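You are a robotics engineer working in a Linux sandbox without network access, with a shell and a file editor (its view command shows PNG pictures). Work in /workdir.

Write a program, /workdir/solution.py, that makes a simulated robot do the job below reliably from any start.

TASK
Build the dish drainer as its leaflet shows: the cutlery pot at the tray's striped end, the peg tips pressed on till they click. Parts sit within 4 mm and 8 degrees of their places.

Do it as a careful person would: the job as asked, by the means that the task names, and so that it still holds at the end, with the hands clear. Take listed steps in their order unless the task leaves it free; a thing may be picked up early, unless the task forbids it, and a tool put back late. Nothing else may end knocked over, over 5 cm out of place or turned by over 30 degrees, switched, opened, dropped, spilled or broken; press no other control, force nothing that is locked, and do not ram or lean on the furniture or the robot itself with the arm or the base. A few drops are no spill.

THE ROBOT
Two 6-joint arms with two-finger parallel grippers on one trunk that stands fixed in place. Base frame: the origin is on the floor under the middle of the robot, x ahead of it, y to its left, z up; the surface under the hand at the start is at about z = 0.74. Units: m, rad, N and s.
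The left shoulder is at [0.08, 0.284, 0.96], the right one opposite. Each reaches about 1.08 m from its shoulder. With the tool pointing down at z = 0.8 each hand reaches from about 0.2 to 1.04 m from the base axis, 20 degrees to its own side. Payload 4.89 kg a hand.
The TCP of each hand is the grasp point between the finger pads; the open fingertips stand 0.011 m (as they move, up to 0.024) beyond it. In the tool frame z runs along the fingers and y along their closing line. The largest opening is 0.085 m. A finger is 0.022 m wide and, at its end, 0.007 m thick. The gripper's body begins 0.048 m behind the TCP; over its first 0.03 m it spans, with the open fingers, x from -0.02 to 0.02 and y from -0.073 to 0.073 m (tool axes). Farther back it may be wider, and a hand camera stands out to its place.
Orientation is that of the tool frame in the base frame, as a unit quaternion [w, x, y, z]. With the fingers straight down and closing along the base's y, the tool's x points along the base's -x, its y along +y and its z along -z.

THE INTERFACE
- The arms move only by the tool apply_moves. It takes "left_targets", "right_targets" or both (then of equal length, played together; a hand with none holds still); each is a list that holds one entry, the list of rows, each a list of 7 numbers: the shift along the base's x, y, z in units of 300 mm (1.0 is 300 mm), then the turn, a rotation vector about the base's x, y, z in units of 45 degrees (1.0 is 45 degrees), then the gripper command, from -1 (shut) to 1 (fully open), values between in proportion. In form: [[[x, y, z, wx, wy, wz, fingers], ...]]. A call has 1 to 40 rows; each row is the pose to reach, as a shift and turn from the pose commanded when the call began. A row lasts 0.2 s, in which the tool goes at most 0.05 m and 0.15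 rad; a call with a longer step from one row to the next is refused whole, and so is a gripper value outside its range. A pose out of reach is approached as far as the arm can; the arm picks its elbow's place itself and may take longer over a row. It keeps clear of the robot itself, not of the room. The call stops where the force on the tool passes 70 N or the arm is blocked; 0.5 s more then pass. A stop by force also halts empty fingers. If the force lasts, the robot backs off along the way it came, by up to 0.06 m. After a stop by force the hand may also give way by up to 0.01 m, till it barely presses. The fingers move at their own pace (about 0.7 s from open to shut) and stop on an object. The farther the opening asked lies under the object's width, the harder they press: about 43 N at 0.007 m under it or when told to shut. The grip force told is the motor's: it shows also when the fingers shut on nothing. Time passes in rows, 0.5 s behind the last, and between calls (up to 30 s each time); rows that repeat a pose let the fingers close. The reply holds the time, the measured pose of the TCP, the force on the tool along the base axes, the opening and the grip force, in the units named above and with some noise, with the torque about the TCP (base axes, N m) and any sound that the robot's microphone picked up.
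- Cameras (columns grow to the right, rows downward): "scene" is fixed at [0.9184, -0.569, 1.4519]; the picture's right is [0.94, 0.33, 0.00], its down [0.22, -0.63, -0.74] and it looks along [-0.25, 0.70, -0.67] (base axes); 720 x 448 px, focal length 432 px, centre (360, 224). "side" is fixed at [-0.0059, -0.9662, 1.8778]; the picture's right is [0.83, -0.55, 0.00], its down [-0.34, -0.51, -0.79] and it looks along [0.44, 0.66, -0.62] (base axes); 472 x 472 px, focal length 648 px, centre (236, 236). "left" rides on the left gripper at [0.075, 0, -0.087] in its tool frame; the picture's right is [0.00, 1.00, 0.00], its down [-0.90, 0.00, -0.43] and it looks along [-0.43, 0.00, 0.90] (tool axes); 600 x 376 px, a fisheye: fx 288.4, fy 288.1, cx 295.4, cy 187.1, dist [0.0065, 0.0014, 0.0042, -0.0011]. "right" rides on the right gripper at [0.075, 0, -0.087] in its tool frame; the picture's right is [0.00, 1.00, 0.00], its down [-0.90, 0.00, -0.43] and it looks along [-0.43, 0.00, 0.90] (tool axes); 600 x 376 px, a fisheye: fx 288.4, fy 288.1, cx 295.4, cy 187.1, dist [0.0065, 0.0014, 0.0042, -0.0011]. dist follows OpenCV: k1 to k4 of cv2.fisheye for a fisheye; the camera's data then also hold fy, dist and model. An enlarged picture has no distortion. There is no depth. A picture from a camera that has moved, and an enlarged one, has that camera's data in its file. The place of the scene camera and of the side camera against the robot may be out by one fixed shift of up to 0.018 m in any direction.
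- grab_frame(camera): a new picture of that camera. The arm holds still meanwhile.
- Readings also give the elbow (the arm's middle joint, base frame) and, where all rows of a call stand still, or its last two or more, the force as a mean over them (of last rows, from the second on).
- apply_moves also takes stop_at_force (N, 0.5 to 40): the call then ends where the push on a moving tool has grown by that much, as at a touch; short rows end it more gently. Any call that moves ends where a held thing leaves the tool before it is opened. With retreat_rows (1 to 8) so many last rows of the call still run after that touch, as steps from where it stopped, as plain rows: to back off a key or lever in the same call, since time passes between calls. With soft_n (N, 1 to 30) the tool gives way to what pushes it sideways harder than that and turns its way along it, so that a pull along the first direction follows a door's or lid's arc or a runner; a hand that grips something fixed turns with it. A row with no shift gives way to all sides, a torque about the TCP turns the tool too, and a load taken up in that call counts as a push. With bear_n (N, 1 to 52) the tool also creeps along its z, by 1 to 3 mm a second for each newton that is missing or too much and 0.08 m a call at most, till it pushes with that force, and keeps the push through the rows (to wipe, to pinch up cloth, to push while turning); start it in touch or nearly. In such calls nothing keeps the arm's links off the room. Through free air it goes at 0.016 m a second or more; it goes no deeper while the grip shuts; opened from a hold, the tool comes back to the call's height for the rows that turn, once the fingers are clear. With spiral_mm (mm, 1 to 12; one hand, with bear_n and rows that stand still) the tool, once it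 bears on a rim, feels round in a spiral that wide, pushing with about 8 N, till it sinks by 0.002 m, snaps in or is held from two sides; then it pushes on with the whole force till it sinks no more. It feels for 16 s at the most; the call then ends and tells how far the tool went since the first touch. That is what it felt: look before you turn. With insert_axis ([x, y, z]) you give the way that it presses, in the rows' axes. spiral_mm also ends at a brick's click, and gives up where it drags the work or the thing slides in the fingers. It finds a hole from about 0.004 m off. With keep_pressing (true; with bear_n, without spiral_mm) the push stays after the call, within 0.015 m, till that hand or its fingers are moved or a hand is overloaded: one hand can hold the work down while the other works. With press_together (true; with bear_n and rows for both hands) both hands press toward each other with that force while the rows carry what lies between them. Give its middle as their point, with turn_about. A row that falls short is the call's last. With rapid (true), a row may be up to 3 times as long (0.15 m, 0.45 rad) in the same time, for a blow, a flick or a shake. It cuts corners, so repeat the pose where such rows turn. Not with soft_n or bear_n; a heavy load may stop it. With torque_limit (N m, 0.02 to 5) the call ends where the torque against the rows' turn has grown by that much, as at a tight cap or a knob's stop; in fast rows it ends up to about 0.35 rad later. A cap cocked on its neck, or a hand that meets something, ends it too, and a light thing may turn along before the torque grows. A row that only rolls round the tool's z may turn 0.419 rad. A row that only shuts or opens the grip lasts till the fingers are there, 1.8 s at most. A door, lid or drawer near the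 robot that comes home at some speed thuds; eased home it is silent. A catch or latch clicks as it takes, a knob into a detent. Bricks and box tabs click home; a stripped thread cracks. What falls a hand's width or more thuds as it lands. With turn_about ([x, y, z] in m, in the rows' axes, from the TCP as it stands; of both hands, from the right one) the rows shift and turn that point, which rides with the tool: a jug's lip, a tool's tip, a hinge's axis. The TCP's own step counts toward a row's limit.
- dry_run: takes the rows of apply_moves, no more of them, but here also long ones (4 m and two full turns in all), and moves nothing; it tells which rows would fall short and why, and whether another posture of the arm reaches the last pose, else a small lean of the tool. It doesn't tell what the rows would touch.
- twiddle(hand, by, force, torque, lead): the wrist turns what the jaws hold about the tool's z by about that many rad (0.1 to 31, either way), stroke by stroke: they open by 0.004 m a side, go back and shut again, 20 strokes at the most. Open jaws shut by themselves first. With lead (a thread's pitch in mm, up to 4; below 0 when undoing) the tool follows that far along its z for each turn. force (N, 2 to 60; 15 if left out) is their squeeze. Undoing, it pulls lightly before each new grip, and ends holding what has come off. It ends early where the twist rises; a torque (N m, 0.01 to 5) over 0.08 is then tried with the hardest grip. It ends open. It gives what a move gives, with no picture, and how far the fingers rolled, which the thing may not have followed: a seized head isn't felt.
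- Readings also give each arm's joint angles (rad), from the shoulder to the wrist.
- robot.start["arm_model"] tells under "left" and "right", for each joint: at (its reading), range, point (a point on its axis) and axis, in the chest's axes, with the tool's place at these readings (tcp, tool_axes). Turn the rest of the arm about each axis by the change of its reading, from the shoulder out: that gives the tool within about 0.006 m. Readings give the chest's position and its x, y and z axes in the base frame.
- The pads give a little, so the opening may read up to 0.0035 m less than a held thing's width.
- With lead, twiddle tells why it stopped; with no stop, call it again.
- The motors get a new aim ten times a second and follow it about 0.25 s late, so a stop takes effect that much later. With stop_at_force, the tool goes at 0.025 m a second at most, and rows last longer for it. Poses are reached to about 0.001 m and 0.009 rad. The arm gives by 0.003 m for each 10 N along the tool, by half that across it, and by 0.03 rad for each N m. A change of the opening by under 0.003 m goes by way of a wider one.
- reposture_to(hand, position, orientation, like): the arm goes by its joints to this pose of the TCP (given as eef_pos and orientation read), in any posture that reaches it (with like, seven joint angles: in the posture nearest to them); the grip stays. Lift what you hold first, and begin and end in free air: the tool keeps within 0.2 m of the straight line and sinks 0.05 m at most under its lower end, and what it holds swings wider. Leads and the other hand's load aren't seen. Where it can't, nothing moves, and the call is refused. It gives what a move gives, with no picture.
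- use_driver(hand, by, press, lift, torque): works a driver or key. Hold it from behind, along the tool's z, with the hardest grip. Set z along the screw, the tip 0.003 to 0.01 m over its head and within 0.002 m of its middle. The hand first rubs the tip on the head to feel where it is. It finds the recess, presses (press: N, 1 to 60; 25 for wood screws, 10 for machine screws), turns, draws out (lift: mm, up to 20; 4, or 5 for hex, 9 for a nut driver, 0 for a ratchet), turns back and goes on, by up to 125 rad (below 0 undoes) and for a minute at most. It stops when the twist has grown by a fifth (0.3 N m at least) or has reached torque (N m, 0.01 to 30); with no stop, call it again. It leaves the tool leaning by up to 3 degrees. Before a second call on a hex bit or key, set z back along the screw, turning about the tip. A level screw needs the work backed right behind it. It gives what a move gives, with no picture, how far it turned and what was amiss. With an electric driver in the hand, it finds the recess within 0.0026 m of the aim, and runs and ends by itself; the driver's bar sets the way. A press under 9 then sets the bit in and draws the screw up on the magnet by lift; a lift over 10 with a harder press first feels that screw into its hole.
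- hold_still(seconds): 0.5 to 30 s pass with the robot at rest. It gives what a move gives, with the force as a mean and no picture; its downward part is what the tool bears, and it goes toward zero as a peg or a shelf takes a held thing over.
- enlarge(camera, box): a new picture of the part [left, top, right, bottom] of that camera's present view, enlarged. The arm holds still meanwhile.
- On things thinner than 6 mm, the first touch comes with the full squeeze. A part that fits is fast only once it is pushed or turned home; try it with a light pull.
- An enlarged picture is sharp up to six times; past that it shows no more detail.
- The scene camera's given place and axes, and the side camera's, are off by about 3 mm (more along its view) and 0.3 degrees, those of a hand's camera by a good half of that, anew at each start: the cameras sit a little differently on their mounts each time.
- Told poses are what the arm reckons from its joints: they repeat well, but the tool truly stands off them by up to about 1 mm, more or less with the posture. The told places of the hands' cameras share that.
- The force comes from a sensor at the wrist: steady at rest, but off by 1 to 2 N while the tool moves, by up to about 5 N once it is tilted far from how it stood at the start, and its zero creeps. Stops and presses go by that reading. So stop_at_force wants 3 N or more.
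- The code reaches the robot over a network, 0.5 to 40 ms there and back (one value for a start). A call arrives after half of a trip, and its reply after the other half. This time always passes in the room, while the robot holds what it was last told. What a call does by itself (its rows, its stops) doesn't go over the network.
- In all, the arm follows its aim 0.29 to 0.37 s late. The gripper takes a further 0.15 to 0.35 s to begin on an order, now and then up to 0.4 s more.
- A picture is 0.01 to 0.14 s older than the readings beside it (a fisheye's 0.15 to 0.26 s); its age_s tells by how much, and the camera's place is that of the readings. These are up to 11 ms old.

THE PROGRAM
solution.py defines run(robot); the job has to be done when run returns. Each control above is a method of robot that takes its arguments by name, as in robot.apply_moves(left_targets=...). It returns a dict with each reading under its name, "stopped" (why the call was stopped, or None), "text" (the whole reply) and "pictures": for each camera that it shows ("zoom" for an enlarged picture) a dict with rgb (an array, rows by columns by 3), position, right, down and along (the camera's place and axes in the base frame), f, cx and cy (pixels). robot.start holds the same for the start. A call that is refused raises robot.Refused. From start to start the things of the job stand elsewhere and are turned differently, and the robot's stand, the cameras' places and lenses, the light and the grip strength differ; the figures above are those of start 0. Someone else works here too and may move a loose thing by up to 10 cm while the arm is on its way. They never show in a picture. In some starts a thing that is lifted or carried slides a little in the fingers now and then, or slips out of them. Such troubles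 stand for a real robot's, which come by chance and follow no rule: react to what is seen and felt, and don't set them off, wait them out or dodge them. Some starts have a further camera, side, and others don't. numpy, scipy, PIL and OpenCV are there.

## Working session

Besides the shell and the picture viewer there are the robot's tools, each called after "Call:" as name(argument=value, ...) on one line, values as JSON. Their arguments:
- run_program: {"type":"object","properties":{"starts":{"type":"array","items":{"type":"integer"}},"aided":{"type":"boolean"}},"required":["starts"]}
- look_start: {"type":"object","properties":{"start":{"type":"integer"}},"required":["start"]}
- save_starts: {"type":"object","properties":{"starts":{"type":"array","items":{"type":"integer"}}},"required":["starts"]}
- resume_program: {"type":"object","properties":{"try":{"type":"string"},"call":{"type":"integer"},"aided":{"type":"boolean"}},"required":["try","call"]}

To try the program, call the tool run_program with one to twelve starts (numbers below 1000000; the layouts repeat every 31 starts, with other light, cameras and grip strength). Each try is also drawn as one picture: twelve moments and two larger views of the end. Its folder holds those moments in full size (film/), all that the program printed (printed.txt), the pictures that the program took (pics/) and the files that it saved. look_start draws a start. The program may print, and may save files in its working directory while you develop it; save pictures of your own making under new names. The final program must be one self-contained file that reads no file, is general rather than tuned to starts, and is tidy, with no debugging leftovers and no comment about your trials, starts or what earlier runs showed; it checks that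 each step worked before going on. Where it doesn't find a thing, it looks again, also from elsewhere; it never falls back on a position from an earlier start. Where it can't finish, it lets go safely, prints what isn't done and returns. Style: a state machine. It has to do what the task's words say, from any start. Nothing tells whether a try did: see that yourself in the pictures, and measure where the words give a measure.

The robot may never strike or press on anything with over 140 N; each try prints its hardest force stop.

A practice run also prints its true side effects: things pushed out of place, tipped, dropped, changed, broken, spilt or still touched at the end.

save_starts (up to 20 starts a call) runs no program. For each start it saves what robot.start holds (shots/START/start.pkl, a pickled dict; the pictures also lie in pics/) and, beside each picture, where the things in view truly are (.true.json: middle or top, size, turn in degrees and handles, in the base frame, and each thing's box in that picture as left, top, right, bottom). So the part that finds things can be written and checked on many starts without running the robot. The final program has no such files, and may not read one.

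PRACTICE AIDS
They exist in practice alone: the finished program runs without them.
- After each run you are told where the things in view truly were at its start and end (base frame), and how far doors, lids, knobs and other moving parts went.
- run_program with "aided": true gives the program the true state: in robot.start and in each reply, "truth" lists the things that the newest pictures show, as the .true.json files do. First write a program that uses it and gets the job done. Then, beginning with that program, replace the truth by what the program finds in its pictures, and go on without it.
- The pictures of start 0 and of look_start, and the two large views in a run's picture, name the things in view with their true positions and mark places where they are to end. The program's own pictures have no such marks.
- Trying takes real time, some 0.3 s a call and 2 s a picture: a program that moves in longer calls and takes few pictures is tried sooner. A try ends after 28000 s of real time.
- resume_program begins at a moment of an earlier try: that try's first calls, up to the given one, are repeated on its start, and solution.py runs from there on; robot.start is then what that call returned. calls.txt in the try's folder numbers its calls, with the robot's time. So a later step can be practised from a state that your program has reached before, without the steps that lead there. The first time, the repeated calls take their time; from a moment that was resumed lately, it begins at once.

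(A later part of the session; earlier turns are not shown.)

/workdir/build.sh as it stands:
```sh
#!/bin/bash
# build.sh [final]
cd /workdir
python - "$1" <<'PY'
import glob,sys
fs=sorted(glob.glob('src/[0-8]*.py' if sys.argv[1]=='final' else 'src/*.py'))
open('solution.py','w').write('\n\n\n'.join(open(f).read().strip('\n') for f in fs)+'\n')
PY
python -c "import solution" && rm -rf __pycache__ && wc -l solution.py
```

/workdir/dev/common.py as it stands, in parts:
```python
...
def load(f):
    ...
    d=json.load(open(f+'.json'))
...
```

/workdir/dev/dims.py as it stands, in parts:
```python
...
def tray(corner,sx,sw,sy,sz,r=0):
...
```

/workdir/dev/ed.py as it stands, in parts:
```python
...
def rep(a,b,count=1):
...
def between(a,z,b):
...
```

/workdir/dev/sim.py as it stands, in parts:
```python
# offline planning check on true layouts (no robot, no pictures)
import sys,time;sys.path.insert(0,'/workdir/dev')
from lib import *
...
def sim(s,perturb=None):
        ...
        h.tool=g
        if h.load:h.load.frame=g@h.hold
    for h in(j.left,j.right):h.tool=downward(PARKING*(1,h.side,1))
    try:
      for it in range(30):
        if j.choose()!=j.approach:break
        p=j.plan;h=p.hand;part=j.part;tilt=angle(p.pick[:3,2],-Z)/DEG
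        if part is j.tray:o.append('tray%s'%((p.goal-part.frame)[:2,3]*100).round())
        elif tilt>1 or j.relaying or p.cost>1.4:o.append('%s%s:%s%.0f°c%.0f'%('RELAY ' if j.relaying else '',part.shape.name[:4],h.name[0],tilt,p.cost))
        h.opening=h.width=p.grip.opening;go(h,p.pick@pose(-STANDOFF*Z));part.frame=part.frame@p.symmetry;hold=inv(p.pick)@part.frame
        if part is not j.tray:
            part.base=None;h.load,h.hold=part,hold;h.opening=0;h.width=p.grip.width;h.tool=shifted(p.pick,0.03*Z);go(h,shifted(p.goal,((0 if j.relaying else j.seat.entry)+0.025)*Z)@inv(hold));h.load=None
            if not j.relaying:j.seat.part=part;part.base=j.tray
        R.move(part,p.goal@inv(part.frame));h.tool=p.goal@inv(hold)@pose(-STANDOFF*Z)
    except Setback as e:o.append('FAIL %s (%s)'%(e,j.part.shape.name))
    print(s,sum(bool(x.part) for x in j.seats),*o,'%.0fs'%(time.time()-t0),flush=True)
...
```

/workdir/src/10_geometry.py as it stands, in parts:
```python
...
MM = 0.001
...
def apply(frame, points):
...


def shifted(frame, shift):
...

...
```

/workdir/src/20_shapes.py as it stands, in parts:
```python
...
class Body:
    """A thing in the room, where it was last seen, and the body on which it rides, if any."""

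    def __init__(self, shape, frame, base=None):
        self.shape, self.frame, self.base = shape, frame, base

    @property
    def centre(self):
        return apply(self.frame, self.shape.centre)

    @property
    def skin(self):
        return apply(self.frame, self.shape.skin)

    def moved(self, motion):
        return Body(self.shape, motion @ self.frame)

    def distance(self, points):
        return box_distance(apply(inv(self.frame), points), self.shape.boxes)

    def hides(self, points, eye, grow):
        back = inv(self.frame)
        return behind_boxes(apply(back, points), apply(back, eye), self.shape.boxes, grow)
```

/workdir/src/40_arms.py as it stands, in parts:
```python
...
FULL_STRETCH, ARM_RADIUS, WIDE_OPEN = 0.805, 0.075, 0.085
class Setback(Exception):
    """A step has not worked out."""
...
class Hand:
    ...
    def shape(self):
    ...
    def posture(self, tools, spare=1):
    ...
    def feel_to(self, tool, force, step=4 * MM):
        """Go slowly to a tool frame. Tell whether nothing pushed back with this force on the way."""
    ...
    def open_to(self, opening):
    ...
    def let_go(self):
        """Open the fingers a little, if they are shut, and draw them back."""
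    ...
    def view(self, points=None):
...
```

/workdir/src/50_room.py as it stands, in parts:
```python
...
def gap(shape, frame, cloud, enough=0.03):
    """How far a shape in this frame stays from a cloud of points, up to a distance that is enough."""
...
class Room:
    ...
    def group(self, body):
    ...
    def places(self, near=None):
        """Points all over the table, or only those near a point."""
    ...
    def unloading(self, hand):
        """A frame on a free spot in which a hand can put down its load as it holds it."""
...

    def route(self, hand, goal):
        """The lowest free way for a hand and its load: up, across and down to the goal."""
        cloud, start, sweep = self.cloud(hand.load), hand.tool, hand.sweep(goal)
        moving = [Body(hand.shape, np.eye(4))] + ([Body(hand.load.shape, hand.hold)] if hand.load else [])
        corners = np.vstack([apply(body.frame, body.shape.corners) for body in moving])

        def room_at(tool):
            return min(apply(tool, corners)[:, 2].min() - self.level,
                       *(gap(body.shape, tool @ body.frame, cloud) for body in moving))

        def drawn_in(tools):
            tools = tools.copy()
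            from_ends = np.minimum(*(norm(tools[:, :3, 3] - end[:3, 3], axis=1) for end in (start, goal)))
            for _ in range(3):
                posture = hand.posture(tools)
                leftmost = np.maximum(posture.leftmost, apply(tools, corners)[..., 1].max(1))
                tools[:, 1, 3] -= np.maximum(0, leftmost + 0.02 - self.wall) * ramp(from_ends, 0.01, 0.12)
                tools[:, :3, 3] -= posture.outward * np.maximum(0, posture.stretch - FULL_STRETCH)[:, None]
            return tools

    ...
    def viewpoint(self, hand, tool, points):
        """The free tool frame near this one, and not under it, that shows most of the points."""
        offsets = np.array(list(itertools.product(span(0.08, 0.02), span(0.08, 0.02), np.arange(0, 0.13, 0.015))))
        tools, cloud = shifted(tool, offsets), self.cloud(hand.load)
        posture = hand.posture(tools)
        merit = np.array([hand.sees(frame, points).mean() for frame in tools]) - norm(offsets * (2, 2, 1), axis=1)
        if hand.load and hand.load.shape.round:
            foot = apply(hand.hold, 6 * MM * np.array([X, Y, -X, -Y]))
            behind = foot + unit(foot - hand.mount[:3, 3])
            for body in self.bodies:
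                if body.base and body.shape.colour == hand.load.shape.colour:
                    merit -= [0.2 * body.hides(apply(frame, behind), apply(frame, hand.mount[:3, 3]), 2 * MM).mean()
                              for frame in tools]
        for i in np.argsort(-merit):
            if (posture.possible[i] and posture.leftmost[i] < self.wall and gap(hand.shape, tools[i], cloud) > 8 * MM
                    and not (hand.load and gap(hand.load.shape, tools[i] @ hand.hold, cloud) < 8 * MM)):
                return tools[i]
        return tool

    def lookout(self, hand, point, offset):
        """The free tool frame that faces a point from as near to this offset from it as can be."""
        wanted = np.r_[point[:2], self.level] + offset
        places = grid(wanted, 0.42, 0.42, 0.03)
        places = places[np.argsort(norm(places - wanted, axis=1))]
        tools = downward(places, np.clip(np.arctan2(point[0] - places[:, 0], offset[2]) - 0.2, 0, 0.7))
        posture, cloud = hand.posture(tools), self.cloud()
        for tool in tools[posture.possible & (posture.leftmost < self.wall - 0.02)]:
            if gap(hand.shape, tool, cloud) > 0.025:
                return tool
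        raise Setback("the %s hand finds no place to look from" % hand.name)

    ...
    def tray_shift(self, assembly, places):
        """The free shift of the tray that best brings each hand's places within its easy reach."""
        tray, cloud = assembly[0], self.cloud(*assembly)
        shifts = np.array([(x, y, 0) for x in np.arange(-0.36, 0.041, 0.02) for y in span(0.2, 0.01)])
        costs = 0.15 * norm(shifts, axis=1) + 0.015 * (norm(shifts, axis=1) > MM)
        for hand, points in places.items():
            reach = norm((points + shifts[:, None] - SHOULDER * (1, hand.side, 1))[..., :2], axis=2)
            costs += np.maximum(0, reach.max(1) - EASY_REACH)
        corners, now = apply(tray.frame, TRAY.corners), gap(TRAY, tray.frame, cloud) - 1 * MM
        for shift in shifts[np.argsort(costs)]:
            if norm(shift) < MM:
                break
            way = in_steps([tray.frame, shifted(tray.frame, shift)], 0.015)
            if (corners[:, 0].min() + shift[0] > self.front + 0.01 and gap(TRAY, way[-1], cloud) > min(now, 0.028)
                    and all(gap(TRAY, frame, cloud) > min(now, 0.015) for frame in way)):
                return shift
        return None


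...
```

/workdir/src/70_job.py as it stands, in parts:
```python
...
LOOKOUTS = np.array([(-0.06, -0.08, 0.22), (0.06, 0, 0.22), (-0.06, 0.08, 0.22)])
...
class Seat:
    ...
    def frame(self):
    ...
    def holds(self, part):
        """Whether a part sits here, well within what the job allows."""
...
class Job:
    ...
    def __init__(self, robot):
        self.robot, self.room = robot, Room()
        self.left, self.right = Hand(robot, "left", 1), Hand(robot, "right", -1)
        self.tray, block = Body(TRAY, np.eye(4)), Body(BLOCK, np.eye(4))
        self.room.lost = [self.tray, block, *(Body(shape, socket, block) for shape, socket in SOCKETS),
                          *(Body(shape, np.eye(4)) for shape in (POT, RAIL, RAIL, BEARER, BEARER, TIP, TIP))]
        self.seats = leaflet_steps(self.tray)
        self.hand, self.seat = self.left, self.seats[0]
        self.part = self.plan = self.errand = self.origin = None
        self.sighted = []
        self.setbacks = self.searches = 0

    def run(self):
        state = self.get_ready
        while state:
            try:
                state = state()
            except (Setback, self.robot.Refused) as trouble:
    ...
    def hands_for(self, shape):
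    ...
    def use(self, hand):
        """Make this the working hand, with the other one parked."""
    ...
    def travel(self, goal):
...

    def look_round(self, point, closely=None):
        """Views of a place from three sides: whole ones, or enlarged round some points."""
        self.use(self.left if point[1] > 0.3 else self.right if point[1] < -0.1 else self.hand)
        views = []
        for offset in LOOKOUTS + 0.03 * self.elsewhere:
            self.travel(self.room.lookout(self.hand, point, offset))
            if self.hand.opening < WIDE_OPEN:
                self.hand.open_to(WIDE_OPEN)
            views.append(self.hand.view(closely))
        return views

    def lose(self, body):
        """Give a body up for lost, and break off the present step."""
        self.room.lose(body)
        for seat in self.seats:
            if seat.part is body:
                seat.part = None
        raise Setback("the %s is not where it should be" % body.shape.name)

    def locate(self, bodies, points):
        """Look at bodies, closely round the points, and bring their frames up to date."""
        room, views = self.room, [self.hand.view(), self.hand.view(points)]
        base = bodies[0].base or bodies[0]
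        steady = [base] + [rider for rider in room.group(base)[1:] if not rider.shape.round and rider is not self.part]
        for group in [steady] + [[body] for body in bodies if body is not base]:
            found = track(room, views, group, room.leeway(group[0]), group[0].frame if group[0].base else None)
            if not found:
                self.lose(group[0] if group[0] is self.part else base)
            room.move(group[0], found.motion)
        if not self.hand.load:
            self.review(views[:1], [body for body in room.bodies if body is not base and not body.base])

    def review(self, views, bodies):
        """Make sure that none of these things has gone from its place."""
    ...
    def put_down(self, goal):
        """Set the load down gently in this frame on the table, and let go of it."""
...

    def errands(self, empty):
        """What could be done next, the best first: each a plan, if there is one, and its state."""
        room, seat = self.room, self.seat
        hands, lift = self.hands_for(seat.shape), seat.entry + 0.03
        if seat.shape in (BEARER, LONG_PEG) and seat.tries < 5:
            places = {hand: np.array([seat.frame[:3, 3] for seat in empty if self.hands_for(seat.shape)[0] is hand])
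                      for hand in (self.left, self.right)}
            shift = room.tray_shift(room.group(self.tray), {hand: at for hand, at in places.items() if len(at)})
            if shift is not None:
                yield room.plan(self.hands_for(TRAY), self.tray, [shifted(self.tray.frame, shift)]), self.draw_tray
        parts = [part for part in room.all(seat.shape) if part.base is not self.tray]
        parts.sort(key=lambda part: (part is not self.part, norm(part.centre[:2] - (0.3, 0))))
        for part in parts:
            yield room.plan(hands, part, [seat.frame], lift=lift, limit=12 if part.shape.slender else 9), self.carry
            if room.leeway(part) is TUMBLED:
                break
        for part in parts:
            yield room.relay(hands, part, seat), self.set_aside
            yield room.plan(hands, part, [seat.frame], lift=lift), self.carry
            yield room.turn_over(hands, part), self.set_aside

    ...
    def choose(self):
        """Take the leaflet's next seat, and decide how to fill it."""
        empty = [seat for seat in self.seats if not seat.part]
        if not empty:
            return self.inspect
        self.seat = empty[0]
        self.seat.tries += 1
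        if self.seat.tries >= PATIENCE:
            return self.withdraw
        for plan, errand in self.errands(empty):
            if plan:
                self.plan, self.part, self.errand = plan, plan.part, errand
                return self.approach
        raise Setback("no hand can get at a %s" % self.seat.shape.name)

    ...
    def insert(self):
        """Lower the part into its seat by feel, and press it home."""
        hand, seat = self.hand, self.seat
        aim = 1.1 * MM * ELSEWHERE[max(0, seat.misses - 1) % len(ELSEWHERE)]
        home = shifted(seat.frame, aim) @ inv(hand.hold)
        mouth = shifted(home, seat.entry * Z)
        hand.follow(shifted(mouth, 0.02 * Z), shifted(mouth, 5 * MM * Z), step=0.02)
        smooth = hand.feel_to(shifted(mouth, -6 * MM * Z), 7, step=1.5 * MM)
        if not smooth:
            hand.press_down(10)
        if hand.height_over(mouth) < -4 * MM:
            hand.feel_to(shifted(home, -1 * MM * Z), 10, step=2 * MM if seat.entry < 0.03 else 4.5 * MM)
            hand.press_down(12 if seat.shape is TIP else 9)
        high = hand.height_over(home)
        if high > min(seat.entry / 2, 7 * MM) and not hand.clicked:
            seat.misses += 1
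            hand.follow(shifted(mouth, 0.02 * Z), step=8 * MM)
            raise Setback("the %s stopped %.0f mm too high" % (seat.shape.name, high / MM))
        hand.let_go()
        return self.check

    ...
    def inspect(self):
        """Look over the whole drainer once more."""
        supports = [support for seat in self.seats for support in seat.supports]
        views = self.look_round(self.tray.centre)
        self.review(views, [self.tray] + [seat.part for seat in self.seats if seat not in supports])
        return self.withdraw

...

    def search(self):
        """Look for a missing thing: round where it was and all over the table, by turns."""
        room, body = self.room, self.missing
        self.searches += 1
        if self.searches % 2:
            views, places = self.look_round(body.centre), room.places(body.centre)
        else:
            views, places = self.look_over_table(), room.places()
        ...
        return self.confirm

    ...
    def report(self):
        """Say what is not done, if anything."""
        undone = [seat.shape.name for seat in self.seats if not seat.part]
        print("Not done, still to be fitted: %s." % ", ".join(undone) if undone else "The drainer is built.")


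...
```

```bash
cd /workdir && cat > /tmp/e3.py <<'EOF'
import sys;sys.path.insert(0,'/workdir/dev')
from ed import *
between('    def route(self','        def drawn_in','''    def clearance(self, hand):
        """A function that tells how much room a hand and its load have at a tool frame."""
        cloud, moving, corners = self.cloud(hand.load), hand.bodies, hand.corners
        return lambda tool: min(apply(tool, corners)[:, 2].min() - self.level,
                                *(gap(body.shape, tool @ body.frame, cloud) for body in moving))

    def route(self, hand, goal):
        """The lowest free way for a hand and its load: up, across and down to the goal."""
        start, sweep, room_at, corners = hand.tool, hand.sweep(goal), self.clearance(hand), hand.corners

''')
rep('''    @property
    def dropped(self):''','''    @property
    def bodies(self):
        """The gripper and its load, in the tool frame."""
        return [Body(self.shape, np.eye(4))] + ([Body(self.load.shape, self.hold)] if self.load else [])

    @property
    def corners(self):
        return np.vstack([apply(body.frame, body.shape.corners) for body in self.bodies])

    @property
    def dropped(self):''')
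rep("tools, cloud = shifted(tool, offsets), self.cloud(hand.load)","tools, room_at = shifted(tool, offsets), self.clearance(hand)")
between("            if (posture.possible[i] and posture.leftmost[i]","                return tools[i]","            if posture.possible[i] and posture.leftmost[i] < self.wall and room_at(tools[i]) > 8 * MM:\n")
rep("posture, cloud = hand.posture(tools), self.cloud()","posture, room_at = hand.posture(tools), self.clearance(hand)")
rep("if gap(hand.shape, tool, cloud) > 0.025:","if room_at(tool) > 0.025:")
between("    def look_round(","    def locate(self",'''    def look_round(self, point, closely=None):
        """Views of a place from three sides: whole ones, or enlarged round some points."""
        if not self.hand.load:
            self.use(self.left if point[1] > 0.3 else self.right if point[1] < -0.1 else self.hand)
        hand, views = self.hand, []
        for offset in LOOKOUTS + 0.03 * self.elsewhere:
            self.travel(self.room.lookout(hand, point, offset))
            if hand.opening < WIDE_OPEN and not hand.load:
                hand.open_to(WIDE_OPEN)
            views.append(hand.view(closely))
        return views

    def lose(self, body):
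        """Give a body up for lost, and break off the present step."""
        self.room.lose(body)
        raise Setback("the %s is not where it should be" % body.shape.name)

''')
rep("self.lose(group[0] if group[0] is self.part else base)","self.lose(group[0])")
rep('''    @property
    def missing(self):''','''    @property
    def empty_seats(self):
        return [seat for seat in self.seats if not seat.part or seat.part in self.room.lost]

    @property
    def top_seats(self):
        """The filled seats on whose parts nothing is built yet."""
        filled = [seat for seat in self.seats if seat.part]
        return [seat for seat in filled if not any(seat in other.supports for other in filled)]

    @property
    def missing(self):''')
rep("def errands(self, empty):","def errands(self):")
between("            places = {hand: np.array","            if shift is not None",'''            places = [(self.hands_for(empty.shape)[0], empty.frame[:3, 3]) for empty in self.empty_seats]
            shift = room.tray_shift(room.group(self.tray), places)
''')
rep('''        for hand, points in places.items():
''','''        for hand in {hand for hand, _ in places}:
            points = np.array([place for worker, place in places if worker is hand])
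''')
rep('''        empty = [seat for seat in self.seats if not seat.part]
        if not empty:
            return self.inspect
        self.seat = empty[0]
''','''        if not self.empty_seats:
            return self.inspect
        self.seat = self.empty_seats[0]
''')
rep("self.errands(empty)","self.errands()")
rep('''        smooth = hand.feel_to(shifted(mouth, -6 * MM * Z), 7, step=1.5 * MM)
        if not smooth:
''','''        if not hand.feel_to(shifted(mouth, -6 * MM * Z), 7, step=1.5 * MM):
''')
between("        supports = [support for seat","    def search(self",'''        self.review(self.look_round(self.tray.centre), [seat.part for seat in self.top_seats])
        return self.withdraw

    def recover(self):
        """After a setback, see what the hand still holds, and get it clear if it is empty."""
        hand = self.hand
        if not self.plan:
            return self.get_ready if self.room.front is None else self.survey
        if hand.dropped:
            self.room.lose(hand.load)
        if self.part.base is self.tray and not any(seat.part is self.part for seat in self.seats):
            self.part.base = None
        if hand.dropped or not hand.load:
            hand.let_go()
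        return self.resume

    def resume(self):
        """Decide where to take up the job again."""
        if not self.hand.load:
            return self.search if self.room.lost else self.choose
        if self.searches or self.setbacks % 7 == 0 or not (self.room.lost or self.seat is self.empty_seats[0]):
            return self.unload
        return self.search if self.room.lost else self.errand

    def unload(self):
        """Put down a part that cannot go to its seat for now, or not as it is held."""
        self.put_down(self.room.unloading(self.hand))
        self.locate([self.part], self.part.skin)
        return self.resume

''')
rep('''        self.searches = 0
        return self.search if room.lost else self.choose
''','''        self.searches = 0
        for seat in self.seats:
            if seat.part is body:
                stays = seat.holds(body) or seat not in self.top_seats
                seat.part, body.base = (body, self.tray) if stays else (None, None)
        return self.resume
''')
rep("undone = [seat.shape.name for seat in self.seats if not seat.part]","undone = [seat.shape.name for seat in self.empty_seats]")
EOF
python /tmp/e3.py; ./build.sh
sed -i 's/j.relaying/(j.errand==j.set_aside)/g' dev/sim.py
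export OMP_NUM_THREADS=1; (python dev/sim.py "range(0,31,2)" > /tmp/s0.txt 2>&1 & python dev/sim.py "range(1,31,2)" > /tmp/s1.txt 2>&1; wait); cat /tmp/s0.txt /tmp/s1.txt | cut -c1-200
```

```text
1759 solution.py
0 16 tray[-22.  -2.] bear:l30°c6 RELAY rail:l0°c0 RELAY rail:l0°c0 divi:r10°c2 10s
2 16 tray[-8. -1.] tray[-10.   0.] bear:l30°c7 12s
4 16 tray[-10.  -1.] bear:l30°c7 11s
6 16 bear:l0°c2 bear:l30°c7 10s
8 16 tray[-10.  -1.] bear:l20°c5 pot:r10°c7 9s
10 16 tray[-28.  -1.] bear:l30°c7 bear:l10°c3 divi:r30°c5 10s
12 16 tray[-16.  -8.] bear:l20°c5 8s
14 16 tray[-14.  -5.] bear:l20°c5 divi:r30°c5 7s
16 16 tray[-14.  -3.] 7s
18 16 tray[-18.   0.] bear:l10°c2 RELAY rail:l0°c0 divi:r10°c2 9s
20 16 tray[-6. -2.] bear:l30°c7 bear:l10°c2 10s
22 16 tray[-20.  -1.] bear:l20°c5 11s
24 16 tray[-6. -7.] bear:l30°c7 9s
26 16 tray[-24.   0.] bear:l38°c8 pot:r10°c2 9s
28 16 tray[-4. -5.] bear:l30°c6 rail:r0°c3 9s
30 16 tray[-4. -4.] bear:l20°c5 tray[-14.   0.] 12s
1 16 bear:l30°c6 10s
3 16 tray[-20.  -8.] bear:l20°c5 divi:r30°c5 8s
5 16 tray[-18.   3.] bear:l30°c6 divi:r30°c5 8s
7 16 tray[-20.  -6.] bear:l30°c5 RELAY rail:l25°c9 divi:r30°c5 8s
9 16 tray[-20.  -3.] RELAY bear:l18°c7 RELAY rail:l0°c0 RELAY rail:l27°c11 long:r10°c2 divi:r38°c6 8s
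11 16 tray[-20.  -3.] bear:l38°c8 8s
13 16 tray[-2. -3.] bear:l10°c2 bear:l10°c3 9s
15 16 tray[-2.  0.] bear:l20°c5 tray[-18.   0.] 13s
17 16 tray[-16.   1.] bear:l10°c3 bear:l30°c7 tip:r10°c4 divi:r30°c5 shor:r10°c2 shor:r10°c2 11s
19 16 tray[-22.  -7.] bear:l20°c5 RELAY rail:l15°c6 divi:r10°c2 10s
21 16 tray[-6. -1.] tray[-12.   0.] pot:r10°c2 12s
23 16 tray[-8. -3.] bear:l10°c2 bear:l30°c7 11s
25 16 tray[-20. -11.] bear:l45°c8 long:r10°c2 long:r10°c2 pot:r10°c2 divi:r20°c9 6s
27 16 tray[-16.  -1.] bear:l20°c5 rail:r20°c7 RELAY rail:l0°c0 pot:r20°c4 divi:r30°c5 8s
29 16 tray[-4. -2.] bear:l10°c2 11s
```

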